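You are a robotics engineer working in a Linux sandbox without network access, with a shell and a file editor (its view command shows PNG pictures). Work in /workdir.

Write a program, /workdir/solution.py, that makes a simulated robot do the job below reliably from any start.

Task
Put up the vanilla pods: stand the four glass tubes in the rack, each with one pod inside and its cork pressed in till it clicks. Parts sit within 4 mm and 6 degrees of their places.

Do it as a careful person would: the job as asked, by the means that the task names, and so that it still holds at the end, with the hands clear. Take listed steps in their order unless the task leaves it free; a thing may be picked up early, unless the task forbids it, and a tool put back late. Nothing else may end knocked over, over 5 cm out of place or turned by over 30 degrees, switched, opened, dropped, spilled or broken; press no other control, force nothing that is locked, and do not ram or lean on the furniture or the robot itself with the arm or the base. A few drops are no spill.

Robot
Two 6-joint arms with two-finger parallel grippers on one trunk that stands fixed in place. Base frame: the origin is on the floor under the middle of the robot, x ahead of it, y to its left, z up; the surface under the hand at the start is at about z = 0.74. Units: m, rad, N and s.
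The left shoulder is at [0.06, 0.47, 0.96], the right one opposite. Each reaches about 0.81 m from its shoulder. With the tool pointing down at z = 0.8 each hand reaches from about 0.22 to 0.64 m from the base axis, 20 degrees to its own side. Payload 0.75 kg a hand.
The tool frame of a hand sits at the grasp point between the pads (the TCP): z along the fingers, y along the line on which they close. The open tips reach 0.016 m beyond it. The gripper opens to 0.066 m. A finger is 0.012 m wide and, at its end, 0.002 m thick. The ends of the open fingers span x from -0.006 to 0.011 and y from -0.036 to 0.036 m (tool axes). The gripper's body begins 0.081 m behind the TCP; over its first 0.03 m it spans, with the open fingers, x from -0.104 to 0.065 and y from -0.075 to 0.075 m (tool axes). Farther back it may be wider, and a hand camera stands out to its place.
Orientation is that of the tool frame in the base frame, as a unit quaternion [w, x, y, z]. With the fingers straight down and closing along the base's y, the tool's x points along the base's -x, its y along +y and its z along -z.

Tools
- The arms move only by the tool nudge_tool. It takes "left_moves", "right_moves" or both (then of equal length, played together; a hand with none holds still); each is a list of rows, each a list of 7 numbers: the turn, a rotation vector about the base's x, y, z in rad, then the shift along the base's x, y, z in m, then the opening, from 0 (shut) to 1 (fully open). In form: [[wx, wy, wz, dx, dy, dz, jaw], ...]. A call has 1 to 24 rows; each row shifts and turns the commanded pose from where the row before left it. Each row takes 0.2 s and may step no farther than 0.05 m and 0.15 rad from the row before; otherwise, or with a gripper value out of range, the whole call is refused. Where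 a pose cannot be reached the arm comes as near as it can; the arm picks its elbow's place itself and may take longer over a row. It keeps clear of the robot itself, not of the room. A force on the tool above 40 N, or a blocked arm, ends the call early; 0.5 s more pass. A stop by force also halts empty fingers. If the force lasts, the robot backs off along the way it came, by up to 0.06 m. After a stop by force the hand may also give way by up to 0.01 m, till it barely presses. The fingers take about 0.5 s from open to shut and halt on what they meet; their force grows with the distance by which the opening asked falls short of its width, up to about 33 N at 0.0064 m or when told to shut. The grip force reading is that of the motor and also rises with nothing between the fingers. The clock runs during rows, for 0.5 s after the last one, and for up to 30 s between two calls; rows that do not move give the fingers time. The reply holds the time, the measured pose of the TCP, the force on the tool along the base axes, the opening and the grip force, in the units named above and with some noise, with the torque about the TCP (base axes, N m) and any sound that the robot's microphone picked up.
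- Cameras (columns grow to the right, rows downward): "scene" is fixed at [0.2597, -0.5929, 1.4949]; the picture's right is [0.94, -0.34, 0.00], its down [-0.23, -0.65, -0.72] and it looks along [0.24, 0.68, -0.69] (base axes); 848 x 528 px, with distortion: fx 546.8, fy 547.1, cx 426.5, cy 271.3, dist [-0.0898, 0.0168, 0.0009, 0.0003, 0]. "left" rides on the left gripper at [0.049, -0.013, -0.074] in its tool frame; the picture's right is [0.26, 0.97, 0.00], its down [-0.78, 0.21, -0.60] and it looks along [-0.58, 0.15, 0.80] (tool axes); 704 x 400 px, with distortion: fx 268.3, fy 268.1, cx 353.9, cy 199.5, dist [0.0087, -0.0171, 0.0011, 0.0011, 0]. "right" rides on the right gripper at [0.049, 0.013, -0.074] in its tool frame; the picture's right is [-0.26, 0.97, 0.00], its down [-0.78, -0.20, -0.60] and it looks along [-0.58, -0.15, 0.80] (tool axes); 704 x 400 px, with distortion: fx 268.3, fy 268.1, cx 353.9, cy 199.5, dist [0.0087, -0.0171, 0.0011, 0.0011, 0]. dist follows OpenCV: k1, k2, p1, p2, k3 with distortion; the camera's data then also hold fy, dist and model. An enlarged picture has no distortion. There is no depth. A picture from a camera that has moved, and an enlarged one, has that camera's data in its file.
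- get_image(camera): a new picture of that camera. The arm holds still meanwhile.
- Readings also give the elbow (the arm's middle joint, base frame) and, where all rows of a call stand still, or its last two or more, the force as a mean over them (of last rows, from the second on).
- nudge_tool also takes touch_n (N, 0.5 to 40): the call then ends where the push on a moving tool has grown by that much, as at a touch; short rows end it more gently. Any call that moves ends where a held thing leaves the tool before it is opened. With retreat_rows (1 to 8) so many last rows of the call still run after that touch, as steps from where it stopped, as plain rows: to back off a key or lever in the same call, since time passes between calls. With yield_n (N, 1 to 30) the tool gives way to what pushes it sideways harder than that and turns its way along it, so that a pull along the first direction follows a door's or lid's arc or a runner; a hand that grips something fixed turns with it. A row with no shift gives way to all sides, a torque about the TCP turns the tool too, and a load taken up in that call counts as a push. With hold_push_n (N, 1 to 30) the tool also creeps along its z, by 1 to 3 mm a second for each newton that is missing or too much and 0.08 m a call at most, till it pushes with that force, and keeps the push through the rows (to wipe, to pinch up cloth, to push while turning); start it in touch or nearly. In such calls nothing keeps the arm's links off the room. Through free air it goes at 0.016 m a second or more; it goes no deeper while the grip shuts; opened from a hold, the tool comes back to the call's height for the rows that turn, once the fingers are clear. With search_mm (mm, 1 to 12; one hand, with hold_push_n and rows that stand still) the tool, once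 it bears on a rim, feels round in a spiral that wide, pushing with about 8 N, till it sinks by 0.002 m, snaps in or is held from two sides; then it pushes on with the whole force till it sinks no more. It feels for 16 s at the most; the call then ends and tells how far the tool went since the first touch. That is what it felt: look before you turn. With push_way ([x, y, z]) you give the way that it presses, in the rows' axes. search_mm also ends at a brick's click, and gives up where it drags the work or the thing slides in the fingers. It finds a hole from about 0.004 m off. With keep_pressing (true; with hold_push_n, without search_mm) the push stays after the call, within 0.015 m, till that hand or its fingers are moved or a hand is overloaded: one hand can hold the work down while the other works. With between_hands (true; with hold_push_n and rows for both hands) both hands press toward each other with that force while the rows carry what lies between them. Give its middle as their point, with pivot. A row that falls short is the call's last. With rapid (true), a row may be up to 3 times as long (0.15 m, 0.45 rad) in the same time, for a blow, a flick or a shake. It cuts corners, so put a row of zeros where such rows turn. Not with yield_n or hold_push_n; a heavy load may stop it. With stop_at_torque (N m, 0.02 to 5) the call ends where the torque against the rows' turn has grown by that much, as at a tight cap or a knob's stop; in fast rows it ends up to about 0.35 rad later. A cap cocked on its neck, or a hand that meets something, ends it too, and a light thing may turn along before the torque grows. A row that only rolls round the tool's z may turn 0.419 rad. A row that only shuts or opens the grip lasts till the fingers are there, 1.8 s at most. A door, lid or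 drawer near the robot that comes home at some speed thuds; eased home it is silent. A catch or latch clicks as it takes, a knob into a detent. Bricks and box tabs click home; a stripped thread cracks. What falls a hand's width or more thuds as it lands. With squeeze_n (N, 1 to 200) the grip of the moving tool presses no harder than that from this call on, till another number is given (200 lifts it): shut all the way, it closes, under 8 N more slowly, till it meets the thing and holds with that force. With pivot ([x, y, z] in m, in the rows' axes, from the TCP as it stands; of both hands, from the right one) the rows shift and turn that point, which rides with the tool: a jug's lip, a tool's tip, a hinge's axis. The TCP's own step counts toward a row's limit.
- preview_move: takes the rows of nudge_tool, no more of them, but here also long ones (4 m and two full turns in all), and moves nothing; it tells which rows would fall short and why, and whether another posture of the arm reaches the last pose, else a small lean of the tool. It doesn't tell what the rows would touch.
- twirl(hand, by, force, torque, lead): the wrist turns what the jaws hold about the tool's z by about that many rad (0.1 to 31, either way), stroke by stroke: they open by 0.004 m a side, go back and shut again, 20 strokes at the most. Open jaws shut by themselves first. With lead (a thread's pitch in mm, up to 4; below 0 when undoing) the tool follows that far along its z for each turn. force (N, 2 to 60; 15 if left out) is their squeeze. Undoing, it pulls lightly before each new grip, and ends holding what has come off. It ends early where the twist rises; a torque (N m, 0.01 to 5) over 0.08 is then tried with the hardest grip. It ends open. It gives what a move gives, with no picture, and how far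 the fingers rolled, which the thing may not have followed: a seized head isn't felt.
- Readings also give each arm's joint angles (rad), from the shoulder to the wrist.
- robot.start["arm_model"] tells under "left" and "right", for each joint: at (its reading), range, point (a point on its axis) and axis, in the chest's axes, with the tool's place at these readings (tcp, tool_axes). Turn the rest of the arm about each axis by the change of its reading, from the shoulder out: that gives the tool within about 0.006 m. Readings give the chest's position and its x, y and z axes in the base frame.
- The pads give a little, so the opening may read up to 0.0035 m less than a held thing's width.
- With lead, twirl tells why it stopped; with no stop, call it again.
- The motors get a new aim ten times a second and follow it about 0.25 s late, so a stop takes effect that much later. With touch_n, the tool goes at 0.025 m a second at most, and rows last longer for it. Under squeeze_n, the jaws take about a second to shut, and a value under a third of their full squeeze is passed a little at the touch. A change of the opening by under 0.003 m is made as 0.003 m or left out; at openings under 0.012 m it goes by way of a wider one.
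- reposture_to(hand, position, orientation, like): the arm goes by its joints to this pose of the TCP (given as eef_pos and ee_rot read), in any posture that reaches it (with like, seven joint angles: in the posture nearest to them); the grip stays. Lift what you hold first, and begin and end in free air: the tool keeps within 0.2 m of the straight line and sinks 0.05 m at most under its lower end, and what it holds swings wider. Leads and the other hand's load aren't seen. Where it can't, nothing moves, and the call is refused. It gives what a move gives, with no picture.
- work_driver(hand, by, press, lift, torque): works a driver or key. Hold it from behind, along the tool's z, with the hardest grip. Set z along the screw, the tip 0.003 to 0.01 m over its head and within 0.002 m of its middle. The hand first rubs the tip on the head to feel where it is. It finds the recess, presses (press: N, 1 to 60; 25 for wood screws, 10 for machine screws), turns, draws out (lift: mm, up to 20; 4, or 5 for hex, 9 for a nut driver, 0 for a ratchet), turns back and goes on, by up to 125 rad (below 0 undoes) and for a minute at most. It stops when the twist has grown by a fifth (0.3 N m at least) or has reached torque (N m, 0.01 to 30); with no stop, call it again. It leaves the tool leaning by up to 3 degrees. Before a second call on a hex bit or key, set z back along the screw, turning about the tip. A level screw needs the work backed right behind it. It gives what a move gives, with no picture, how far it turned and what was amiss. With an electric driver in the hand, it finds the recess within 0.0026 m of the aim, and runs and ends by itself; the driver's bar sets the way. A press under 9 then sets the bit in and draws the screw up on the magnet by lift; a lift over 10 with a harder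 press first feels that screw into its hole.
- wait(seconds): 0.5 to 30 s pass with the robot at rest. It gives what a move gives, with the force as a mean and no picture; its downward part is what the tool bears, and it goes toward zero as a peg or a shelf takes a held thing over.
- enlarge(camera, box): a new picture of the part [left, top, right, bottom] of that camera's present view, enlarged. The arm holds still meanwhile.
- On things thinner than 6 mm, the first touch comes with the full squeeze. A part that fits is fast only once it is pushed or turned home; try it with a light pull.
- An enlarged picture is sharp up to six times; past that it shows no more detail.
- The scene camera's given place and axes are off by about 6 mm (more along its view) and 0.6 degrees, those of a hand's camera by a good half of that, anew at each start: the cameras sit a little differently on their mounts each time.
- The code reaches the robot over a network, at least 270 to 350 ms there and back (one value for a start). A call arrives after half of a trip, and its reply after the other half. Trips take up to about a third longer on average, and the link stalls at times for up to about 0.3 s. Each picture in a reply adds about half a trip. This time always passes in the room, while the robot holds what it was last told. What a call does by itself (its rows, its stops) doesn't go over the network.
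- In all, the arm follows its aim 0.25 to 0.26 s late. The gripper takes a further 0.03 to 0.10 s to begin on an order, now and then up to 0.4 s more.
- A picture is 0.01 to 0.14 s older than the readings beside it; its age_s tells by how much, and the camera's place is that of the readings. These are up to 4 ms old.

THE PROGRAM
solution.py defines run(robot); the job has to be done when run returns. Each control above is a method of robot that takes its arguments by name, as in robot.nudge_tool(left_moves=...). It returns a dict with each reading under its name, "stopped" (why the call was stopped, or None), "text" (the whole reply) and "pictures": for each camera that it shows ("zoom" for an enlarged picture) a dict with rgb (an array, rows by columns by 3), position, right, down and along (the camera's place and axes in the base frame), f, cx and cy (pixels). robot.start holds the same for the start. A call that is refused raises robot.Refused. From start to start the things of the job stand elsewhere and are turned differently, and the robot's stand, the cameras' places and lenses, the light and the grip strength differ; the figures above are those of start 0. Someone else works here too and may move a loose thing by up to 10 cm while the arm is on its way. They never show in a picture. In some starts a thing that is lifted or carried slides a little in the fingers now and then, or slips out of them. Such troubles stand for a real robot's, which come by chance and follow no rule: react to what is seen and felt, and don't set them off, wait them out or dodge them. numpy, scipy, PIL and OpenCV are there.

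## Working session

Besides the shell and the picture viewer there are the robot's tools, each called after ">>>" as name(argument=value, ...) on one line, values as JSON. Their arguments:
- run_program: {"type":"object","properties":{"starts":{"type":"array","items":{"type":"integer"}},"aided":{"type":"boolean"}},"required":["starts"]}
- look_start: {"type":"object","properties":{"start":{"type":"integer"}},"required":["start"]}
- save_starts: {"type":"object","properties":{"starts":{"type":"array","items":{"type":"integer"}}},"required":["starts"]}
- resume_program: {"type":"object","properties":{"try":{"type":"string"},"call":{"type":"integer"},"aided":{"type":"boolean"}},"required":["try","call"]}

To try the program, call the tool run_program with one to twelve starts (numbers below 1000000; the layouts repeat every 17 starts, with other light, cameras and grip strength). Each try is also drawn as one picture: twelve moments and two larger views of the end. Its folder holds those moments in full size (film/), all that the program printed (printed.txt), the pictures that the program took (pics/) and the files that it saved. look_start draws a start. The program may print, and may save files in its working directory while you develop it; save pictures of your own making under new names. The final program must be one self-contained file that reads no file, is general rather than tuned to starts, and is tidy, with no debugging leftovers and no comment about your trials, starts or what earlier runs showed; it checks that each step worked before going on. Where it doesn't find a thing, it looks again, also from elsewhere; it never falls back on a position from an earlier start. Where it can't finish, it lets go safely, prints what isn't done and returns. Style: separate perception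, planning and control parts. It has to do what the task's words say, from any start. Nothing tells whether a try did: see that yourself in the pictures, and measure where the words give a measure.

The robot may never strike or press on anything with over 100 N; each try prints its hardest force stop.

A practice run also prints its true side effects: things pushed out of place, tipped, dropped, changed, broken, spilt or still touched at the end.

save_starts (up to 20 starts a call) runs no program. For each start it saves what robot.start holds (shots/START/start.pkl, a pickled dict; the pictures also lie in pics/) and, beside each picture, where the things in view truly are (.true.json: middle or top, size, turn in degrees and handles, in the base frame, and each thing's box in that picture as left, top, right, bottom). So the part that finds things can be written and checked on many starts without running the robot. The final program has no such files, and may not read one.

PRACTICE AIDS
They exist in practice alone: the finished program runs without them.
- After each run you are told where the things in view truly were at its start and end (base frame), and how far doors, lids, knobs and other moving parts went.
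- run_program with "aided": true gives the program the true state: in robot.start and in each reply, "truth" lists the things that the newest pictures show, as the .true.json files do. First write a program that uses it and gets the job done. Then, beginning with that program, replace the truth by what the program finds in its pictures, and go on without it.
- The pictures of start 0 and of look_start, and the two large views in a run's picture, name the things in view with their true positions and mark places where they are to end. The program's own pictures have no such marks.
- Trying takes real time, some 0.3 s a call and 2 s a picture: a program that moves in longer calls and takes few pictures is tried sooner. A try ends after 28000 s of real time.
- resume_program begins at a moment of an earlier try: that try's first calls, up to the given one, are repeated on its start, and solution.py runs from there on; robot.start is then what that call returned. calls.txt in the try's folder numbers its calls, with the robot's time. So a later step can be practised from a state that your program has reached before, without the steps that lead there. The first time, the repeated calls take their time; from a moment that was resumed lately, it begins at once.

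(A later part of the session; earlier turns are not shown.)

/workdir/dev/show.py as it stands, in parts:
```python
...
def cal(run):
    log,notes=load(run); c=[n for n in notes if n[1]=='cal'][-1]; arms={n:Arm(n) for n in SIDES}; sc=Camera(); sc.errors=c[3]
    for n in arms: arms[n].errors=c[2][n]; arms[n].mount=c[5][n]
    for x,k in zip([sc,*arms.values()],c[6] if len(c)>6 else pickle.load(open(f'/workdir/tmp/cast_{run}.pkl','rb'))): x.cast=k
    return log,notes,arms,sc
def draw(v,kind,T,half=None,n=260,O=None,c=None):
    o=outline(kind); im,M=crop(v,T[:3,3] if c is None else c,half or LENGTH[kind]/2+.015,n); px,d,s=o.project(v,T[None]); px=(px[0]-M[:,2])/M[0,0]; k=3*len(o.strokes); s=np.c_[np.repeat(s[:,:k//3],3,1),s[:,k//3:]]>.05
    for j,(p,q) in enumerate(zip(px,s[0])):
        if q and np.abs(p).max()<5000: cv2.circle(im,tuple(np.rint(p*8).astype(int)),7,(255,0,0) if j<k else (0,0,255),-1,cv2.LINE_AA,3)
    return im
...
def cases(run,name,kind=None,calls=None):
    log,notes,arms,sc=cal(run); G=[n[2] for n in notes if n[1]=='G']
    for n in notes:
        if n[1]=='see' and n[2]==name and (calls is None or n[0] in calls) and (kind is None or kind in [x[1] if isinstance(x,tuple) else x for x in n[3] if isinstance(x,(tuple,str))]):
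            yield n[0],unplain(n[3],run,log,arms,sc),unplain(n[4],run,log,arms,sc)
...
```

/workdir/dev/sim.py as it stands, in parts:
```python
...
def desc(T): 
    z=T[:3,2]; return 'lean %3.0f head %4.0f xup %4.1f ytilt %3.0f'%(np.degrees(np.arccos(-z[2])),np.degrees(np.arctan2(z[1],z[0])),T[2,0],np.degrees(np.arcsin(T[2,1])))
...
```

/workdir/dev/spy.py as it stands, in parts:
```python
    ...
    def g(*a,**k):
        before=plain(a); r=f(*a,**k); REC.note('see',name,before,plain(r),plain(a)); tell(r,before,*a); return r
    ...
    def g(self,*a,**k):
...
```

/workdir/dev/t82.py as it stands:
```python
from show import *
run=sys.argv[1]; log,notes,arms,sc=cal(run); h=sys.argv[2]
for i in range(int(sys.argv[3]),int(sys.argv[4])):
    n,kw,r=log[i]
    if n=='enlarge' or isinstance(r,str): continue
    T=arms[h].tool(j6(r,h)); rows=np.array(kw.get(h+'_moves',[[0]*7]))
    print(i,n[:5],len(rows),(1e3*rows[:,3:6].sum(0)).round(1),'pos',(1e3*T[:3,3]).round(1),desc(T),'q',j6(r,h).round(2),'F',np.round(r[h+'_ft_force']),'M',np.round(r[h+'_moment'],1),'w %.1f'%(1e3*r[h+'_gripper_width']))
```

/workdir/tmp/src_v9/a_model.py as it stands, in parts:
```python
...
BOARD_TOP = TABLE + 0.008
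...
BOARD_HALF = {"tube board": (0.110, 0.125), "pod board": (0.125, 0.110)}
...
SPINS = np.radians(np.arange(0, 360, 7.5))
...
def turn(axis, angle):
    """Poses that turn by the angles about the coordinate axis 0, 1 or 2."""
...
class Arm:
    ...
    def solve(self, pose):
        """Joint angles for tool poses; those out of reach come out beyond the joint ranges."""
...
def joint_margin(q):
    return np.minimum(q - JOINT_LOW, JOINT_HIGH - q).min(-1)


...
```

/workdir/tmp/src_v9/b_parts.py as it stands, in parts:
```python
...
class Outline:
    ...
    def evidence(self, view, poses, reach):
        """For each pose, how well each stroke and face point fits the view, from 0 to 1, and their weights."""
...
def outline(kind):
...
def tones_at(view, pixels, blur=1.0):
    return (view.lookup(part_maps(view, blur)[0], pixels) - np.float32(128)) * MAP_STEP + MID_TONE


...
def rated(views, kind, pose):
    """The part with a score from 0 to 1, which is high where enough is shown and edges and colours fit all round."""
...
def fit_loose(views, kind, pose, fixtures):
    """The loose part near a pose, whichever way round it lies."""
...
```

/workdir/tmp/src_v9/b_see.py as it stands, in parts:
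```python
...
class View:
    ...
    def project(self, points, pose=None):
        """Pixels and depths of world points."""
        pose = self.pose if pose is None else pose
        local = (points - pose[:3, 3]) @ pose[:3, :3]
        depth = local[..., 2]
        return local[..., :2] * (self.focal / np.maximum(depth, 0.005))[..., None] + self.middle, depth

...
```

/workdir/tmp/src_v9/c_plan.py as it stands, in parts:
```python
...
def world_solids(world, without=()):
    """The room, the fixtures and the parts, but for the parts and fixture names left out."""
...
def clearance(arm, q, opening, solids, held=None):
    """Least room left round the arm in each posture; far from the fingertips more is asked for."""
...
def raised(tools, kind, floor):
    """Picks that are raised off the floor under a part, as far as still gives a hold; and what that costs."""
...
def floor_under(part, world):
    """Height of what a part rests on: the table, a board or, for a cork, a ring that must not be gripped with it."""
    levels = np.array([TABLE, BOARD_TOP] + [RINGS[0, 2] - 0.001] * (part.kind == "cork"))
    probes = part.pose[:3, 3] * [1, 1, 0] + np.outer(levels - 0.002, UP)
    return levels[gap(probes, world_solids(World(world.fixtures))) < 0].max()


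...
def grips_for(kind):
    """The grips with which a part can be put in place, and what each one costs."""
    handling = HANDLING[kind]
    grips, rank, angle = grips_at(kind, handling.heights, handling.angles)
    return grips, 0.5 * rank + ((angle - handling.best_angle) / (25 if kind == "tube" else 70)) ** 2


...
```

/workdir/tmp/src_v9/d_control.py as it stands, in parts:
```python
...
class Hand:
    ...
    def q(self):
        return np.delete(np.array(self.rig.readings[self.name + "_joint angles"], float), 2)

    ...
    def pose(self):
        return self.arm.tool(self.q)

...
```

```bash
cd /workdir; head -48 runs/026_start86/spy.txt | cut -c1-210; echo ....; grep -n -B7 -A3 SETBACK runs/026_start85/spy.txt | cut -c1-210
```

```text
0 calibrate t=0 cpu=1
58   calibrate True [0.0 0.0]
58 survey t=147 cpu=8
62   rack [-0.0 0.0 0.8]
68   world rack [0.557 0.076 0.687]  |||
68     tube 0.42 at[577.9 440.4 766.9] tilt 90; 0.41 at[573.6 384.1 767.1] tilt 90; 0.38 at[568.9 321.0 766.8] tilt 90; 0.37 at[564.4 260.7 766.9] tilt 90
68     pod 0.80 at[602.8 -277.9 764.6] tilt 90; 0.74 at[603.4 -226.0 764.4] tilt 90; 0.73 at[603.3 -174.0 764.4] tilt 90; 0.71 at[602.8 -122.2 764.2] tilt 90
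68     cork 0.58 at[581.4 -321.7 753.6] tilt 1; 0.58 at[452.5 -319.9 753.6] tilt 1; 0.40 at[478.1 -255.1 761.8] tilt 2; 0.37 at[499.3 -37.6 757.5] tilt 3
68 draw_rack t=155 cpu=32
72   rack [-0.2 -0.1 -1.2]
93 survey t=242 cpu=34
96   moved rack [0.008 0.004 0.023]
97   rack [-2.1 -0.6 10.6]
103   world rack [ 0.387  0.045 -0.219]  |||
103     tube 0.42 at[577.9 440.3 766.8] tilt 90; 0.42 at[573.6 384.3 767.0] tilt 90; 0.38 at[568.9 321.0 766.9] tilt 90; 0.37 at[564.5 260.7 766.9] tilt 90
103     pod 0.80 at[602.8 -278.2 764.3] tilt 90; 0.74 at[603.5 -226.3 764.1] tilt 90; 0.73 at[603.3 -174.1 764.3] tilt 90; 0.72 at[602.7 -122.0 764.6] tilt 90
103     cork 0.58 at[581.4 -321.8 753.5] tilt 1; 0.58 at[452.6 -320.3 753.3] tilt 0; 0.40 at[478.1 -254.9 761.9] tilt 2; 0.38 at[501.9 -47.4 753.4] tilt 180
103 fetch tube 3 t=250 cpu=57
103   chose left [577.9 440.3 766.8] lean 0 angle 90
106   near tube None
106 SETBACK in fetch the tube is not where it was seen
106 survey t=284 cpu=61
110   rack [0.1 -0.0 0.0]
116   world rack [ 0.387  0.045 -0.219]  |||
116     tube 0.42 at[573.6 384.2 767.0] tilt 90; 0.38 at[568.8 320.9 766.9] tilt 90; 0.38 at[564.4 260.7 766.9] tilt 90; 0.25 at[577.9 440.4 767.0] tilt 90
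116     pod 0.80 at[602.8 -278.2 764.3] tilt 90; 0.74 at[603.5 -226.2 764.2] tilt 89; 0.72 at[603.2 -174.0 764.4] tilt 90; 0.72 at[602.7 -122.2 764.4] tilt 90
116     cork 0.59 at[581.5 -321.9 753.4] tilt 1; 0.58 at[452.5 -319.8 753.6] tilt 1; 0.41 at[500.6 -40.3 755.1] tilt 15; 0.40 at[478.1 -255.1 761.7] tilt 2
116 fetch tube 3 t=293 cpu=81
116 search tube t=293 cpu=81
145   chose left [564.2 261.0 767.5] lean 0 angle 90
149   near tube None
149 SETBACK in fetch the tube is not where it was seen
149 survey t=414 cpu=99
153   rack [-0.0 -0.0 0.1]
159   world rack [ 0.387  0.045 -0.219]  |||
159     tube 0.41 at[573.6 384.2 766.9] tilt 90; 0.25 at[577.8 440.4 767.0] tilt 90; 0.23 at[564.5 260.6 766.9] tilt 90
159     pod 0.80 at[602.8 -278.1 764.4] tilt 90; 0.73 at[603.3 -226.0 764.4] tilt 90; 0.72 at[603.3 -174.0 764.5] tilt 89; 0.72 at[602.7 -122.1 764.4] tilt 90
159     cork 0.59 at[581.5 -321.9 753.4] tilt 1; 0.58 at[452.5 -320.0 753.5] tilt 0; 0.40 at[478.1 -255.1 761.7] tilt 2; 0.38 at[501.9 -47.3 753.6] tilt 180
159 fetch tube 3 t=423 cpu=120
159 search tube t=423 cpu=120
198   chose left [573.5 384.9 767.7] lean 0 angle 90
201   near tube None
201 SETBACK in fetch the tube is not where it was seen
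201 survey t=574 cpu=142
204   rack [0.0 0.1 -0.5]
210   world rack [ 0.387  0.045 -0.219]  |||
210     tube 0.25 at[573.6 384.1 767.1] tilt 90; 0.25 at[577.9 440.3 766.9] tilt 90; 0.22 at[564.4 260.7 767.0] tilt 90
210     pod 0.80 at[602.8 -278.2 764.3] tilt 90; 0.74 at[603.4 -225.9 764.5] tilt 90; 0.72 at[603.3 -174.1 764.3] tilt 90; 0.72 at[602.8 -122.2 764.4] tilt 90
....
5-70   world rack [ 0.554  0.192 -0.069]  |||
6-70     tube 0.57 at[582.5 311.1 767.0] tilt 90; 0.56 at[571.8 433.5 767.1] tilt 90; 0.55 at[577.4 370.7 766.9] tilt 90; 0.55 at[566.8 488.8 767.1] tilt 90
7-70     pod 0.75 at[609.4 -225.7 764.5] tilt 89; 0.70 at[609.6 -121.9 764.5] tilt 89; 0.69 at[609.7 -173.8 764.3] tilt 89; 0.68 at[610.1 -70.3 764.8] tilt 89
8-70     cork 0.74 at[484.0 -226.9 776.9] tilt 20; 0.63 at[461.3 -48.4 761.4] tilt 1; 0.61 at[485.9 -97.3 761.9] tilt 2; 0.55 at[561.1 -310.6 753.6] tilt 180
9-70 draw_rack t=162 cpu=34
10-74   rack [-0.1 0.2 -3.1]
11-83     stopped in row 14 (left hand): the arm was blocked; the commanded pose is now the measured one [ 7. -7.  1.] [1. 1. 0.]
12:87 SETBACK in draw_rack the left arm stopped: stopped in row 14 (left hand): the arm was blocked; the commanded pose is now the measured one
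13-87 survey t=232 cpu=36
14-90   moved rack [0.007 0.007 0.061]
15-91   rack [-1.7 -0.5 15.5]
--
181-585     hole 2 tube 0.46 cork 0.57 shadow ['l 0.36', 'l 0.51']
182-585     hole 3 tube 0.47 cork 0.55 shadow ['l 0.26', 'l 0.13']
183-585   world rack [ 0.399  0.051 -0.113]  tp|tpc|tpc|tpc
184-585     cork 0.43 at[401.8 -238.9 753.7] tilt 90
185-585 fetch cork 0 t=1514 cpu=271
186-585   chose right [401.8 -238.9 753.7] lean 54 angle 36
187-589   near cork None
188:589 SETBACK in fetch the cork is not where it was seen
189-589 survey t=1552 cpu=280
190-593   rack [-0.0 -0.0 -0.2]
191-607     hole 0 tube 0.52 cork 0.00 shadow ['l 0.49', 'l 0.14']
```

```bash
cd /workdir/dev; cat > t93.py <<'EOF'
from show import *
run=sys.argv[1]; ims=[]
for c,a,r in list(cases(run,'refit_loose'))[:int(sys.argv[2])]:
    vs,p,f=a; g=fit_loose(vs,p.kind,p.pose,f)
    print(c,'was %.2f'%p.score,(1e3*p.pose[:3,3]).round(1),'now',round(g.score,2),(1e3*g.pose[:3,3]).round(1),[round(rated([v],p.kind,g.pose).score,2) for v in vs])
    for v in vs:
        m=outline(p.kind); fit,w=m.evidence(v,g.pose[None],.0007); n=len(m.strokes)
        print('   ',v.name,'edges %.2f colours %.2f'%tuple((np.sqrt(np.clip(x,0,1))*y).sum()/(y.sum()+.5) for x,y in ((fit[:,:n],w[:,:n]),(fit[:,n:],w[:,n:]))),'w',w[:,:n].sum().round(1),w[:,n:].sum().round(1))
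        ims+=[draw(v,p.kind,g.pose,n=380)]
cv2.imwrite('/workdir/tmp/a.png',np.hstack(ims)[...,::-1])
EOF
python t93.py 026_start86 2
```

```text
106 was 0.42 [577.9 440.3 766.8] now 0.25 [577.6 441.  767.2] [0.0, 0.25]
    scene edges 0.72 colours 0.00 w 5.2 0.0
    left edges 0.82 colours 0.24 w 19.8 5.4
149 was 0.32 [564.2 261.  767.5] now 0.26 [564.1 261.2 767.2] [0.0, 0.28]
    scene edges 0.71 colours 0.00 w 8.4 0.0
    left edges 0.83 colours 0.27 w 19.8 5.4
```

View /workdir/tmp/a.png

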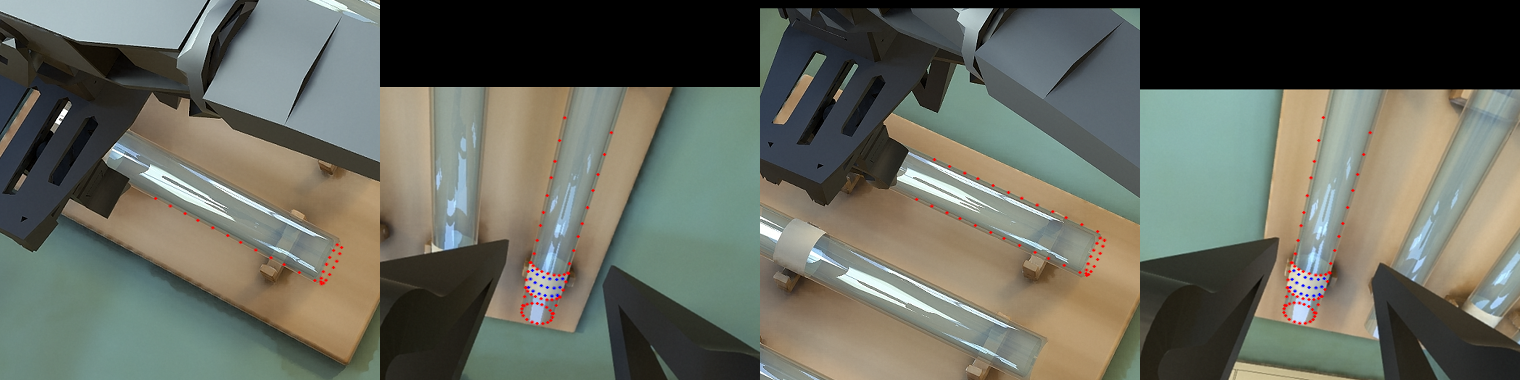

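```bash
cd /workdir; sed -n 1,200p src/b_parts.py
```

```text
CHANCE_FIT = 0.3  # how well a stroke fits a picture where there is no part
FAINT_FIT, FAIR_FIT, CLEAR_FIT, GOOD_FIT = 0.1, 0.2, 0.3, 0.42  # scores of whole parts
SHEEN = 0.04  # what a gleam on its top takes from the score of a cork


def flanks(heights, radii):
    """Strokes along both sides of a turned body, in the frame whose x axis faces the eye."""
    ends = np.column_stack([np.zeros(len(heights)), np.broadcast_to(radii, len(heights)), heights])
    side = ends[:-1, None] + np.linspace(0.15, 0.85, 3)[:, None] * np.diff(ends, axis=0)[:, None]
    return np.vstack([side, side[:, ::-1] * [1, -1, 1]])


def arcs(height, radius, count, span=np.pi):
    """Strokes round a circle; the middle of the span faces the eye."""
    angles = span * ((2 * np.arange(count)[:, None] + np.linspace(0.3, 1.7, 3)) / count - 1)
    return np.stack([radius * np.cos(angles), radius * np.sin(angles), np.full_like(angles, height)], -1)


class Outline:
    """How a kind of part looks.

    `edges` are pairs of strokes, of three points each, and their weight. `faces` are
    points on its surface with their usual tone, the spread of that tone, and a weight.
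    """

    SLOPES = np.radians(np.arange(-90, 91, 3))

    def __init__(self, kind, edges, faces):
        self.kind = kind
        self.strokes = np.vstack([strokes for strokes, _ in edges])
        self.points = np.vstack([self.strokes.reshape(-1, 3)] + [face[0].reshape(-1, 3) for face in faces])
        counts = [face[0].size // 3 for face in faces]
        self.tones, self.spreads, face_weights = (np.repeat([face[k] for face in faces], counts, 0) for k in (1, 2, 3))
        edge_weights = np.concatenate([np.full(len(strokes), weight) for strokes, weight in edges])
        self.weights = np.array([self.weights_from(slope, edge_weights, face_weights) for slope in self.SLOPES])

    def weights_from(self, slope, edge_weights, face_weights):
        """Weights for an eye at a slope: nothing for what the part hides, less for strokes that coincide."""
        if self.kind != "cork":
            return np.r_[edge_weights, face_weights]
        rays = self.points[:, None] + np.outer(np.arange(0.002, 0.03, 0.001), [np.cos(slope), 0, np.sin(slope)])
        body = [cylinder(np.eye(4), *size) for size in ((0.0134, 0.0004, 0.0115), (0.012, 0, 0.0128),
                                                        (0.0084, -0.0105, 0), (0.007, -0.0128, 0))]
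        edge_free, face_free = np.split(gap(rays, body).min(1) > 0, [3 * len(self.strokes)])
        flat = self.strokes @ np.array([[0, 1, 0], [-np.sin(slope), 0, np.cos(slope)]]).T
        way = flat[:, 2] - flat[:, 0]
        lengths = edge_weights * edge_free.reshape(-1, 3).all(1) * np.linalg.norm(way, axis=1) / 0.006
        apart = (flat[:, None, 1] - flat[:, 1]) @ [1, 1j] / (unit(way) @ [1, 1j] + 1e-9)[:, None]
        same = np.exp(-(apart.real / 0.004) ** 2 - (apart.imag / 0.002) ** 2) * (unit(way) @ unit(way).T) ** 2
        return np.r_[lengths / np.maximum(same @ lengths / (lengths + 1e-9), 1), face_weights * face_free]

    def project(self, view, poses):
        """Pixels and depths of the points for each pose, and the weights of what the view shows."""
        eye = np.einsum("nji,nj->ni", poses[:, :3, :3], view.pose[:3, 3] - poses[:, :3, 3])
        heading, slope = np.arctan2(eye[:, 1], eye[:, 0]), np.arcsin(unit(eye)[:, 2])
        points = carry(poses @ turn(2, heading), self.points)
        if self.kind == "pod":
            points += poses[:, None, :3, 1] * pod_bow(self.points[:, 2])[:, None]
        pixels, depth = view.project(points)
        edges, faces = np.split(view.shows(pixels, depth), [3 * len(self.strokes)], 1)
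        shown = np.hstack([edges.reshape(len(poses), -1, 3).all(2), faces])
        return pixels, depth, shown * self.weights[np.rint(np.degrees(slope) / 3 + 30).astype(int)]

    def evidence(self, view, poses, reach):
        """For each pose, how well each stroke and face point fits the view, from 0 to 1, and their weights."""
        pixels, depth, weights = self.project(view, poses)
        blur = reach * view.focal / max(np.median(depth[0]), 0.05)
        strokes, faces = np.split(pixels, [3 * len(self.strokes)], 1)
        strokes = strokes.reshape(len(poses), -1, 3, 2)
        x, y = np.moveaxis(unit(strokes[:, :, 2] - strokes[:, :, 0]), -1, 0)
        found = edges_at(view, strokes, blur).mean(2)
        return np.hstack([1.6 * (found[..., 0] * (y * y - x * x) - found[..., 1] * 2 * x * y),
                          likeness(tones_at(view, faces, blur), self.tones, self.spreads)]), weights


def likeness(tones, usual, spread):
    return np.exp(-0.5 * (((tones - usual) / spread) ** 2).sum(-1))


LABEL_TONE = (5.0, 0.06, 0.33), (0.55, 0.09, 0.18)
POD_TONE = (3.97, 0.46, 0.43), (0.35, 0.19, 0.23)
HEAD_TONE = (4.45, 0.59, 0.85), (0.55, 0.19, 0.27)
PLUG_TONE = (4.55, 0.45, 0.84), (0.6, 0.15, 0.22)
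REDDISH = (4.4, 0.9, 0.9), (2.0, 0.4, 1.0)


@functools.cache
def outline(kind):
    if kind == "tube":
        half, label, glass = LENGTH[kind] / 2, 0.0123, 0.011
        return Outline(kind, [(flanks(np.linspace(-half, LABEL[0], 6), glass), 0.8),
                              (flanks([LABEL[1], half], glass), 0.8), (flanks(LABEL, label), 2.5),
                              (arcs(LABEL[0], label, 3, 1.3), 1.0), (arcs(LABEL[1], label, 3, 1.3), 1.0),
                              (arcs(-half, glass, 6), 0.4), (arcs(half, glass, 6), 0.4)],
                       [(np.vstack([arcs(z, label, 2, 1.0) for z in np.linspace(*LABEL, 7)[1::2]]), *LABEL_TONE, 0.3)])
    if kind == "pod":
        heights = np.linspace(-0.5, 0.5, 13) * LENGTH[kind]
        tips = np.array([[[0, y, z] for y in (-0.0007, 0, 0.0007)] for z in heights[[0, -1]]])
        return Outline(kind, [(flanks(heights, np.interp(heights, *POD_PROFILE)), 1.0), (tips, 1.5)],
                       [(np.linspace(-0.065, 0.065, 18)[:, None] * UP, *POD_TONE, 0.5)])
    return Outline(kind, [(flanks([0.0005, 0.0115], 0.014), 1.0), (flanks([-0.0105, -0.0005], 0.009), 1.0),
                          (arcs(0.013, 0.0126, 10), 0.7), (arcs(0.0115, 0.014, 10), 1.0),
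                          (arcs(0.0, 0.014, 10), 1.0), (arcs(-0.013, 0.0076, 6), 1.0),
                          (arcs(-0.0005, 0.009, 6), 0.7)],
                   [(np.vstack([arcs(0.013, 0.009, 3), arcs(0.013, 0.004, 1), arcs(0.0, 0.0118, 3),
                                arcs(0.006, 0.014, 2, 1.2)]), *HEAD_TONE, 0.4),
                    (np.vstack([arcs(-0.013, 0.0045, 2), arcs(-0.007, 0.009, 1, 1.2)]), *PLUG_TONE, 0.4)])


MID_TONE = np.float32([4.05, 0.0, 0.0])
MAP_STEP = np.float32(1 / 80)


def part_maps(view, blur):
    """The picture's tones and edges, blurred by about so many pixels and packed into bytes.

    An edge is the doubled angle of its normal, as a vector that is the longer the clearer the edge is.
    """
    level = max(0, round(2 * np.log2(blur / 0.8)))
    if level not in view.maps:
        blur = 0.8 * 2 ** (level / 2)
        image = cv2.GaussianBlur(view.tones(), (0, 0), blur)
        dx, dy = (cv2.Sobel(image, -1, *order, scale=blur / 8) for order in ((1, 0), (0, 1)))
        xx, yy, xy = (cv2.transform(product, np.array([[0.65, 1.2, 0.5]])) for product in (dx * dx, dy * dy, dx * dy))
        scale = 0.65 * (xx + yy) + 1.3 * cv2.GaussianBlur(xx + yy, (0, 0), 2.5 * blur) + 0.03 ** 2
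        maps = image - MID_TONE, np.dstack([(xx - yy) / scale, 2 * xy / scale])
        view.maps[level] = [np.clip(each / MAP_STEP + 128.5, 0, 255).astype(np.uint8) for each in maps]
    return view.maps[level]


def tones_at(view, pixels, blur=1.0):
    return (view.lookup(part_maps(view, blur)[0], pixels) - np.float32(128)) * MAP_STEP + MID_TONE


def edges_at(view, pixels, blur):
    return (view.lookup(part_maps(view, blur)[1], pixels) - np.float32(128)) * MAP_STEP


def scoring(views, kind, reach, prior=lambda poses: 0):
    """A function that tells the evidence for a part at each of some poses; edges count within the reach."""
    def score(poses):
        values = np.zeros(len(poses))
        for view, chunk in itertools.product(views, np.array_split(np.arange(len(poses)), len(poses) // 2000 + 1)):
            fits, weights = outline(kind).evidence(view, poses[chunk], reach)
            values[chunk] += ((fits - CHANCE_FIT) * weights).sum(1)
        return values + prior(poses)
    return score


def rated(views, kind, pose):
    """The part with a score from 0 to 1, which is high where enough is shown and edges and colours fit all round."""
    model = outline(kind)
    fits, weights = (np.vstack(column) for column in zip(*[model.evidence(view, pose[None], 0.0007) for view in views]))
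    edges, colours = ((np.sqrt(np.clip(fit, 0, 1)) * weight).sum() / (weight.sum() + 0.5)
                      for fit, weight in zip(*[np.split(each, [len(model.strokes)], 1) for each in (fits, weights)]))
    share = weights.sum(1).max() / model.weights.sum(1).mean()
    return Part(kind, pose, float(edges ** 2 * colours ** 0.7 * min(1.0, 0.4 + share)))


def improve(score, pose, spread):
    """The pose near the given one with the best score; the spread is along and about its own axes."""
    return pose @ twist(climb(lambda rows: score(pose @ twist(rows)), np.zeros(6), spread, 5, 100)[0])


def leading_poses(score, poses, kind, count):
    """The best poses that differ clearly from each other."""
    values, ends = score(poses), carry(poses, spine(kind, 2))
    chosen = []
    for _ in range(count):
        chosen.append(values.argmax())
        values[np.linalg.norm(ends - ends[chosen[-1]], axis=-1).max(-1) < 0.009] = -np.inf
    return poses[chosen]


def fit_part(views, kind, starts, prior):
    """The pose that fits best, from any of the starts."""
    fits = []
    for pose in starts:
        for reach, spread in ((0.001, 0.002), (0.0006, 0.0007)):
            score = scoring(views, kind, reach, prior)
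            if kind == "pod":
                pose = leading_poses(score, pose @ turn(2, SPINS[::4]), kind, 1)[0]
            pose = improve(score, pose, [spread] * 3 + [1.5 * spread / LENGTH[kind]] * 2 + [0.3 * (kind == "pod")])
        fits.append(pose)
    return leading_poses(score, np.array(fits), kind, 1)[0]


def doubt(misses, spread):
    """Cost of misses that are mostly within the spread, but now and then far beyond it."""
    return 1.5 * np.log1p((misses / spread) ** 2).reshape(len(misses), -1).sum(1)


def resting(kind, fixtures):
    """Prior of a loose part: it rests on the table or on a fixture, lying or on an end."""
    supports = [TABLE_TOP] + [solid for name, place in fixtures.items()
                              for solid in fixture_solids(name, place, bare=True)]
    rings = carry(flat_pose(*fixtures["pod board"]), RINGS)
    ring_solids = fixture_solids("pod board", fixtures["pod board"])[-len(RINGS):]
```

```bash
cd /workdir/dev; cat > t94.py <<'EOF'
from show import *
import glob
for d in sorted(glob.glob('/workdir/runs/02[2-6]_*'))[int(sys.argv[1])::2]:
    run=os.path.basename(d)
    try: log,notes,arms,sc=cal(run)
    except Exception as e: continue
    out=[]
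    for c,a,r in list(cases(run,'refit_loose','tube'))[:2]:
        vs,p,f=a; g=r or fit_loose(vs,p.kind,p.pose,f); m=outline('tube'); n=len(m.strokes); v=vs[-1]
        fit,w=m.evidence(v,g.pose[None],.0007); T=tones_at(v,m.project(v,g.pose[None])[0][0,3*n:])
        out.append('s%.2f e%.2f c%.2f '%(g.score,*((np.sqrt(np.clip(x,0,1))*y).sum()/(y.sum()+.5) for x,y in ((fit[:,:n],w[:,:n]),(fit[:,n:],w[:,n:]))))+str(np.median(T,0).round(2)))
    print(run[4:],*out,'cast',np.round(arms['left'].cast,2),flush=True)
EOF
(python t94.py 0 > ../tmp/o1.txt &); python t94.py 1; sleep 3; cat ../tmp/o1.txt; grep -n "def balance_colours" -A22 ../src/b_see.py; grep -n "def tones" -A8 ../src/b_see.py
```

```text
start56 s0.53 e0.83 c0.68 [ 5.01 -0.02  0.21] s0.61 e0.84 c0.72 [ 5.   -0.01  0.21] cast [0.   0.08 0.01]
start60 s0.53 e0.81 c0.68 [ 5.19 -0.01  0.18] s0.53 e0.80 c0.68 [5.21 0.   0.19] cast [ 0.    0.04 -0.01]
start66 s0.45 e0.80 c0.58 [ 5.01 -0.02  0.16] s0.42 e0.83 c0.54 [ 5.09 -0.04  0.14] cast [ 0.    0.01 -0.06]
start35 s0.40 e0.82 c0.46 [ 5.17 -0.05  0.14] s0.41 e0.82 c0.50 [ 5.19 -0.04  0.16] cast [0.   0.09 0.05]
start42 s0.45 e0.80 c0.57 [ 5.01 -0.04  0.16] s0.44 e0.81 c0.59 [ 4.99 -0.03  0.16] cast [ 0.   -0.06 -0.13]
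start65 s0.42 e0.57 c0.80 [5.24 0.02 0.25] s0.48 e0.70 c0.83 [5.17 0.02 0.26] cast [ 0.    0.02 -0.05]
start71 s0.64 e0.83 c0.80 [5.04 0.04 0.28] s0.59 e0.79 c0.81 [5.04 0.04 0.29] cast [0.   0.13 0.12]
start73 s0.55 e0.78 c0.78 [5.13 0.03 0.27] s0.53 e0.81 c0.79 [5.12 0.03 0.28] cast [ 0.    0.   -0.03]
start75 s0.51 e0.80 c0.73 [5.02 0.02 0.19] s0.54 e0.82 c0.73 [5.04 0.01 0.19] cast [0.   0.07 0.04]
start72 s0.43 e0.72 c0.64 [ 4.99 -0.02  0.14] s0.41 e0.78 c0.65 [ 5.05 -0.02  0.14] cast [ 0.   -0.02 -0.04]
start76 s0.55 e0.78 c0.87 [5.06 0.05 0.26] s0.60 e0.82 c0.87 [5.06 0.05 0.27] cast [0.   0.1  0.04]
start79 s0.42 e0.72 c0.62 [ 5.01 -0.03  0.17] s0.45 e0.83 c0.63 [ 5.03 -0.03  0.16] cast [0.   0.09 0.07]
start81 s0.48 e0.80 c0.51 [ 5.06 -0.04  0.12] s0.39 e0.75 c0.53 [ 5.14 -0.04  0.12] cast [ 0.   -0.02 -0.08]
start82 s0.43 e0.59 c0.82 [5.18 0.04 0.24] s0.51 e0.75 c0.81 [5.22 0.04 0.24] cast [ 0.   -0.05 -0.13]
start84 s0.47 e0.65 c0.84 [5.2  0.04 0.26] s0.51 e0.79 c0.82 [5.27 0.04 0.25] cast [ 0.   -0.03 -0.04]
start86 s0.25 e0.82 c0.24 [ 5.24 -0.12  0.08] s0.26 e0.83 c0.27 [ 5.33 -0.11  0.1 ] cast [0.   0.1  0.03]
start88 s0.62 e0.83 c0.82 [4.98 0.04 0.29] s0.62 e0.84 c0.84 [5.03 0.04 0.29] cast [0.   0.08 0.07]
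start54 s0.43 e0.75 c0.58 [ 5.09 -0.04  0.16] s0.45 e0.76 c0.55 [ 5.16 -0.04  0.16] cast [ 0.   -0.03 -0.17]
start57 s0.46 e0.78 c0.49 [ 4.8  -0.04  0.14] s0.45 e0.78 c0.48 [ 4.83 -0.04  0.12] cast [0.   0.05 0.02]
start65 s0.46 e0.63 c0.80 [5.22 0.02 0.26] s0.48 e0.70 c0.81 [5.23 0.02 0.25] cast [ 0.    0.02 -0.04]
start68 s0.56 e0.80 c0.84 [5.2  0.05 0.28] s0.57 e0.76 c0.84 [5.23 0.05 0.26] cast [0.   0.04 0.02]
start38 s0.52 e0.79 c0.67 [ 4.94 -0.01  0.22] s0.54 e0.84 c0.69 [ 5.07 -0.01  0.22] cast [0.   0.1  0.14]
start57 s0.46 e0.79 c0.50 [ 4.9  -0.05  0.13] s0.44 e0.78 c0.49 [ 4.89 -0.03  0.12] cast [0.   0.05 0.02]
start69 s0.51 e0.72 c0.85 [4.96 0.07 0.24] s0.52 e0.72 c0.85 [5.08 0.07 0.24] cast [0.   0.03 0.09]
start72 s0.42 e0.76 c0.57 [ 5.16 -0.04  0.14] s0.43 e0.78 c0.58 [ 5.11 -0.04  0.14] cast [ 0.   -0.   -0.04]
start74 s0.44 e0.77 c0.72 [5.04 0.01 0.22] s0.41 e0.77 c0.72 [5.08 0.01 0.21] cast [0.   0.11 0.07]
start77 s0.57 e0.78 c0.76 [4.92 0.01 0.2 ] s0.58 e0.82 c0.75 [4.97 0.01 0.2 ] cast [ 0.    0.02 -0.01]
start74 s0.44 e0.78 c0.76 [4.96 0.01 0.23] s0.43 e0.79 c0.74 [5.06 0.   0.21] cast [0.   0.1  0.07]
start78 s0.48 e0.78 c0.67 [ 5.05 -0.01  0.18] s0.48 e0.81 c0.65 [ 5.01 -0.01  0.16] cast [0.   0.17 0.05]
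start80 s0.42 e0.75 c0.62 [4.91 0.   0.12] s0.44 e0.77 c0.63 [ 4.88 -0.01  0.14] cast [0.   0.07 0.03]
start80 s0.41 e0.75 c0.58 [ 4.95 -0.02  0.11] s0.45 e0.76 c0.64 [5.01 0.   0.14] cast [0.   0.07 0.03]
start83 s0.50 e0.76 c0.71 [ 5.11 -0.01  0.19] s0.56 e0.79 c0.72 [ 5.11 -0.01  0.19] cast [ 0.    0.02 -0.04]
start85 s0.62 e0.81 c0.82 [5.16 0.03 0.27] s0.61 e0.80 c0.83 [5.22 0.04 0.27] cast [ 0.    0.05 -0.03]
start87 s0.45 e0.71 c0.79 [5.16 0.01 0.22] s0.48 e0.75 c0.80 [5.09 0.01 0.24] cast [0.   0.06 0.  ]
323:def balance_colours(views, fixtures):
324-    """Set each camera's colour cast so that the bare table has its usual tone."""
325-    points = WORK_AREA[gap(WORK_AREA, world_solids(World(fixtures))[1:]) > 0.04]
326-    samples = {}
327-    for view in views:
328-        pixels, depth = view.project(points)
329-        samples.setdefault(view.carrier, []).extend(view.lookup(view.tones(), pixels)[view.shows(pixels, depth)])
330-    for carrier, tones in samples.items():
331-        carrier.cast += (np.median(tones, 0) - TABLE_TONE) * [0, 1, 1]
332-
333-
334-def calibrate(views, fixtures):
335-    """Estimate the errors of the arms and cameras. Returns whether all of them fit their views well."""
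336-    carriers = list(dict.fromkeys(view.carrier for view in views))
337-    matches = [aim_roughly(view, fixtures) if view.q is not None else match_edges(view, fixtures, 0.03)
338-               for view in views]
339-    for softness in (20, 8, 3):
340-        adjust(views, matches, fixtures, carriers, softness)
341-    for reach, softness in ((0.03, 2.5), (0.02, 1.5), (0.012, 1.0), (0.008, 0.7)):
342-        for view in views:
343-            view.refresh()
344-        if reach == 0.02:
345-            for name, place in fixtures.items():
69:    def tones(self):
70-        """Log brightness, red against green and yellow against blue, without the camera's colour cast."""
71-        mixing = np.array([[0.33, 0.33, 0.33], [2, -2, 0], [0.8, 0.8, -1.6]])
72-        return cv2.transform(np.log(self.rgb.astype(np.float32) + 12), np.column_stack([mixing, -self.carrier.cast]))
73-
74-    def project(self, points, pose=None):
75-        """Pixels and depths of world points."""
76-        pose = self.pose if pose is None else pose
77-        local = (points - pose[:3, 3]) @ pose[:3, :3]
```

```bash
cd /workdir; grep -n "SETBACK\|chose\|near \|lay_down\| cork 0\.[0-9]* at" runs/026_start82/spy.txt | sed -n '1,400p' | cut -c1-190 | awk -F: '$1>70' | head -70; cd dev; python t82.py 026_start85 left 78 85 | cut -c1-200
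```

```text
80:278     cork 0.53 at[530.8 34.3 755.1] tilt 90; 0.52 at[469.5 -181.2 762.6] tilt 1; 0.51 at[658.6 -213.0 753.4] tilt 63; 0.42 at[477.7 -106.5 761.5] tilt 1
82:278   chose right [592.2 -164.1 764.6] lean 20 angle 110
83:282   near pod 0.76 moved 4.7 at[596.2 -162.9 763.5] tilt 91
84:286   near pod 0.84 moved 4.8 at[591.7 -164.0 763.7] tilt 90
85:290   near pod 0.70 moved 0.6 at[591.4 -163.8 764.1] tilt 90
96:320   chose right [584.4 -112.8 764.6] lean 22 angle 110
97:324   near pod 0.78 moved 1.3 at[585.1 -112.2 764.1] tilt 90
108:350   chose right [576.6 -61.5 764.6] lean 21 angle 110
109:354   near pod 0.61 moved 2.2 at[578.3 -60.6 763.9] tilt 90
120:387 SETBACK in choose no pod is within reach
129:405     cork 0.53 at[530.8 34.3 755.1] tilt 90; 0.49 at[469.3 -181.6 762.3] tilt 1; 0.44 at[658.5 -213.0 753.4] tilt 62; 0.42 at[477.6 -106.3 761.3] tilt 1
131:405   chose right [569.4 -10.2 764.6] lean 25 angle 110
132:410   near pod 0.80 moved 0.8 at[569.1 -10.1 764.3] tilt 90
149:469     cork 0.53 at[530.8 34.2 755.2] tilt 91; 0.52 at[658.4 -213.0 753.6] tilt 63; 0.46 at[469.7 -181.3 762.2] tilt 1; 0.43 at[473.7 -112.8 770.8] tilt 3
151:469   chose right [473.7 -112.8 770.8] lean 45 angle 42
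152:473   near cork 0.48 moved 10.8 at[477.5 -107.4 762.5] tilt 1
153:477   near cork 0.52 moved 0.7 at[477.6 -107.1 761.8] tilt 0
163:513   chose right [469.7 -181.3 762.2] lean 37 angle 36
164:516   near cork 0.62 moved 0.6 at[469.3 -181.1 762.4] tilt 0
174:549   chose right [658.4 -213.0 753.6] lean 20 angle 60
175:552   near cork 0.58 moved 2.2 at[659.4 -212.7 752.8] tilt 64
185:583 SETBACK in choose no cork is within reach
193:601     cork 0.33 at[531.1 34.5 754.9] tilt 91
196:643 SETBACK in choose no cork is within reach
204:659     cork 0.22 at[649.8 463.5 767.9] tilt 63
207:702 SETBACK in choose no cork is within reach
215:718     cork 0.22 at[649.8 463.4 768.0] tilt 63
219:759 SETBACK in choose no cork is within reach
227:773     cork 0.22 at[649.7 463.6 768.0] tilt 64
231:816 SETBACK in choose no cork is within reach
239:832     cork 0.22 at[649.9 463.8 767.8] tilt 64
243:873 SETBACK in choose no cork is within reach
251:887     cork 0.23 at[650.0 464.0 767.7] tilt 64
265:943     cork 0.22 at[650.1 464.2 767.6] tilt 64
78 nudge 4 [-0.1  0.1  0.6] pos [549.  191.7 791.4] lean  20 head   -5 xup  0.3 ytilt   0 q [ 0.58  0.75  1.38 -0.26  0.73 -2.46] F [-11.   8.   1.] M [-0.2 -0.3 -0.1] w 66.0
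79 nudge 4 [-0.3  0.4 -0.1] pos [548.3 192.5 791.8] lean  19 head   -4 xup  0.3 ytilt   0 q [ 0.58  0.75  1.37 -0.26  0.74 -2.46] F [-12.   8.   1.] M [-0.3 -0.2 -0.1] w 66.0
80 nudge 4 [0. 0. 0.] pos [548.9 192.1 791.4] lean  20 head   -4 xup  0.3 ytilt   0 q [ 0.58  0.75  1.37 -0.26  0.74 -2.46] F [-0.  0.  3.] M [0.9 0.3 0.3] w 59.8
81 nudge 9 [-10.2 -20.8   1.1] pos [548.2 190.8 791.6] lean  20 head   -2 xup  0.3 ytilt  -1 q [ 0.58  0.76  1.37 -0.29  0.75 -2.44] F [2. 4. 4.] M [-0.3  0.6 -0.2] w 59.8
82 nudge 14 [-20.4 -33.    0.2] pos [546.  185.  791.1] lean  20 head    0 xup  0.3 ytilt  -0 q [ 0.6   0.76  1.35 -0.31  0.76 -2.36] F [ 1. 13.  3.] M [-0.2  0.1  0.2] w 59.8
83 nudge 18 [-27.8 -37.1   0.3] pos [543.4 177.4 791.3] lean  20 head    1 xup  0.3 ytilt  -0 q [ 0.62  0.77  1.34 -0.32  0.77 -2.32] F [ 7. -7.  1.] M [0.6 0.3 0.3] w 59.8
84 repos 1 [0. 0. 0.] pos [543.4 177.4 791.3] lean  20 head    1 xup  0.3 ytilt  -0 q [ 0.62  0.77  1.34 -0.32  0.77 -2.32] F [-10.   7.   2.] M [ 0.4 -0.2  0.2] w 59.8
```

```bash
cd /workdir; grep -B5 -A12 "did not get hold" runs/026_start86/spy.txt | grep -v "pod 0\|cork 0\|rack" | cut -c1-190; cd dev; cat > t95.py <<'EOF'
from show import *
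run='026_start82'; L=list(cases(run,'update_world',calls=range(595,605)))
c,a,r=L[-1]; w=a[0]; vs=a[1]; log,notes,arms,sc=cal(run)
w.loose=[p for p in list(cases(run,'update_world',calls=range(465,475)))[-1][1][0].loose if p.kind=='cork' and p.pose[1,3]>0]
p=w.loose[0]; print(w.fixtures,w.filled,p.pose,BOARD_TOP,BOARD_HALF); pickle.dump((w.fixtures,w.filled,p.pose),open('/workdir/tmp/c82.pkl','wb'))
v=[v for v in vs if v.name=='scene' and np.abs(v.project(p.pose[None,:3,3])[0][0]/v.size-.5).max()<.4]; v+=[x for x in vs if x.name!='scene']
cv2.imwrite('/workdir/tmp/a.png',np.hstack([draw(x,'cork',p.pose,.1,400) for x in v[:3]])[...,::-1])
for arm in arms.values():
    grips=grips_for('cork')[0]; level=np.arctan2(p.pose[2,1],p.pose[2,0]); T=p.pose@turn(2,level+SPINS)@grips[:,None]
    T,cost=raised(T,'cork',floor_under(p,w)); T=T.reshape(-1,4,4); q=arm.solve(T); ok=joint_margin(q)>0; S=world_solids(w,[p])
    room=clearance(arm,q[ok],.041,S); o=np.argsort(-room)[:5]; print(arm.name,ok.sum())
    for k in o: print('  %.1f'%(1e3*room[k]),desc(T[ok][k]),[(j,round(1e3*float(x),1)) for j,s in enumerate(S) for x in [clearance(arm,q[ok][k],.041,[s])] if x<.002])
EOF
python t95.py; sed -n 200,262p ../src/b_parts.py
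```

```text
420 fetch tube 2 t=1242 cpu=349
421 search tube t=1270 cpu=349
462   chose left [573.5 384.8 767.5] lean 8 angle 91
466   near tube 0.36 moved 1.7 at[573.5 384.5 766.5] tilt 90
474 SETBACK in fetch the fingers did not get hold
474 survey t=1438 cpu=388
484     tube 0.24 at[574.7 383.1 767.1] tilt 90; 0.15 at[577.9 440.4 766.9] tilt 90; 0.14 at[569.0 321.1 766.9] tilt 90; 0.13 at[564.7 260.7 766.9] tilt 90
484 fetch tube 2 t=1448 cpu=420
484 search tube t=1448 cpu=420
512   chose left [564.6 260.6 766.7] lean 4 angle 94
516   near tube 0.32 moved 1.2 at[564.5 261.1 766.9] tilt 90
529 SETBACK in fetch the fingers did not get hold
529 survey t=1631 cpu=467
539     tube 0.23 at[574.9 382.3 766.9] tilt 90; 0.15 at[564.9 261.4 766.8] tilt 90; 0.15 at[577.6 439.6 767.0] tilt 90; 0.14 at[569.6 320.1 766.9] tilt 90
539 fetch tube 2 t=1640 cpu=498
540 search tube t=1677 cpu=498
581   chose left [577.1 440.4 768.1] lean 8 angle 91
585   near tube None
585 SETBACK in fetch the tube is not where it was seen
585 survey t=1841 cpu=547
{'tube board': array([ 0.6011,  0.4536, -0.0365]), 'pod board': array([ 0.5467, -0.0919,  0.1456]), 'rack': array([0.3832, 0.0819, 0.0945])} [{'pod', 'tube'}, {'pod', 'cork', 'tube'}, {'pod', 'cork', 'tube'}, {'pod', 'cork', 'tube'}] [[ 0.006   0.5611 -0.8277  0.5308]
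 [ 0.0048 -0.8277 -0.5611  0.0343]
 [-1.     -0.0006 -0.0076  0.7551]
 [ 0.      0.      0.      1.    ]] 0.748 {'tube board': (0.11, 0.125), 'pod board': (0.125, 0.11)}
left 215
  -6.2 lean  28 head  -96 xup  0.3 ytilt -22 [(19, -6.2), (29, -2.3)]
  -10.6 lean  25 head  -84 xup  0.2 ytilt -22 [(19, -10.6), (29, -4.2)]
  -10.8 lean  52 head  -95 xup  0.3 ytilt -45 [(0, -2.9), (19, -4.0), (29, -10.8)]
  -11.4 lean  16 head  -77 xup  0.1 ytilt -15 [(19, -8.4), (27, -11.2), (29, -11.4)]
  -12.0 lean  28 head  -96 xup -0.3 ytilt  22 [(19, -8.5), (24, -2.0), (25, 1.8), (26, -1.2), (28, -4.4), (29, -12.0)]
right 176
  -0.7 lean  37 head   67 xup -0.5 ytilt  22 [(11, -0.7), (12, 0.4)]
  -1.2 lean  33 head   74 xup -0.4 ytilt  22 [(11, -1.2), (12, -0.9)]
  -1.3 lean  42 head   62 xup -0.5 ytilt  22 [(11, -1.3), (12, -0.2)]
  -2.2 lean  38 head   82 xup -0.4 ytilt  30 [(0, 1.8), (11, -2.2), (12, -0.7)]
  -2.2 lean  39 head   54 xup -0.6 ytilt  15 [(11, -2.2), (12, -0.5)]
    ring_solids = fixture_solids("pod board", fixtures["pod board"])[-len(RINGS):]
    rims = np.vstack([radius * circle(12) + height * UP
                      for height, radius in ((0.013, 0.0126), (0.011, 0.014), (0.0, 0.014), (-0.013, 0.0076))])

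    def cork(poses):
        off_ring = np.linalg.norm(poses[:, None, :2, 3] - rings[:, :2], axis=-1).min(1)
        in_its_wall = np.clip(np.minimum(off_ring - 0.003, 0.02 - off_ring) / 0.003, 0, 1)
        tilt = np.degrees(np.arccos(np.clip(poses[:, 2, 2], -1, 1)))
        steady = np.exp(-((tilt[:, None] - CORK_TILTS) / 6) ** 2) @ [3.5, 2, 2, 3.5] - 2
        on_flat, on_ring = (gap(carry(poses, rims), solids).min(1) - 0.0005 for solids in (supports, ring_solids))
        return np.maximum(steady - 5 * in_its_wall - doubt(on_flat, 0.002),
                          -2 - doubt(np.minimum(on_flat, on_ring), 0.002))

    def rod(poses):
        gaps = gap(carry(poses, spine(kind, 20)), supports)
        afloat = gaps.reshape(-1, 2, 10).min(2) - (RADIUS[kind] if kind == "tube" else max(POD_PROFILE[1]))
        lying = doubt(afloat, 0.0015) + 0.5 * doubt(poses[:, 2, 2], 0.04)
        standing = doubt(np.column_stack([gaps.min(1), 0.1 * poses[:, :2, 2]]), 0.0015)
        return -np.minimum(lying, standing if kind == "tube" else np.inf)

    return cork if kind == "cork" else rod


def colour_spots(views, kind, area):
    """Points of the area (corners) where a kind's colour stands out, each with the view that shows it best."""
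    xs, ys = (np.arange(area[:, k].min(), area[:, k].max(), 0.002) for k in (0, 1))
    points = box_points(xs, ys, [TABLE + 0.026]).reshape(len(xs), len(ys), 3)
    tone, blur = {"tube": (LABEL_TONE, 2.5), "pod": (POD_TONE, 1.5), "cork": (REDDISH, 3.5)}[kind]
    blobs, central = [], []
    for view in views:
        pixels, depth = view.project(points)
        like = likeness(tones_at(view, pixels), *tone) * view.shows(pixels, depth)
        blobs.append(cv2.GaussianBlur(like, (0, 0), blur) - cv2.GaussianBlur(like, (0, 0), 3 * blur))
        central.append(np.maximum(0.6 - np.abs(pixels / view.size - 0.5).max(-1), 0))
    best, best_view = np.max(blobs, 0), np.argmax(np.multiply(blobs, central), 0)
    peaks = np.argwhere((best > 0.04) & (best == cv2.dilate(best, np.ones((11, 11)))))
    peaks = peaks[np.argsort(-best[tuple(peaks.T)])][:50]
    return [(points[i, j], views[best_view[i, j]]) for i, j in peaks]


def board_poses(kind, fixtures):
    """Poses in which a tube lies on its rests or a cork stands on the pod board; colour tells little there."""
    if kind == "tube":
        x, y, heading = grid(np.arange(-0.015, 0.016, 0.005), np.arange(-0.1, 0.1, 0.003),
                             np.radians([-3, 0, 3, 177, 180, 183]))
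        poses = flat_pose(*fixtures["tube board"]) @ flat_pose(x, y, heading) @ turn(1, np.pi / 2)
        return shift((TABLE + 0.027) * UP) @ poses
    x, y, tilt = grid(*[np.arange(-half, half, 0.004) for half in BOARD_HALF["pod board"]], [0, np.pi])
    return shift(RINGS[0, 2] * UP) @ flat_pose(*fixtures["pod board"]) @ flat_pose(x, y, 0) @ turn(1, tilt)


def empty_rings(view, place):
    """Points along the lines of sight into those rings of the pod board whose dark hole is seen."""
    middles = carry(flat_pose(*place), RINGS)
    pixels, depth = view.project(middles[:, None] + np.vstack([0.004 * circle(8), 0.0115 * circle(8)]))
    hole, rim = np.split(tones_at(view, pixels)[..., 0], 2, 1)
    empty = view.shows(pixels, depth).all(1) & (np.median(rim, 1) - np.median(hole, 1) > 0.4)
    rays = unit(view.pose[:3, 3] - middles[empty])
    return (middles[empty] + np.arange(-0.03, 0.04, 0.004)[:, None, None] * rays).reshape(-1, 3)


def covers(part, points):
    """Whether a part is a cork with some of the points well inside it."""
```

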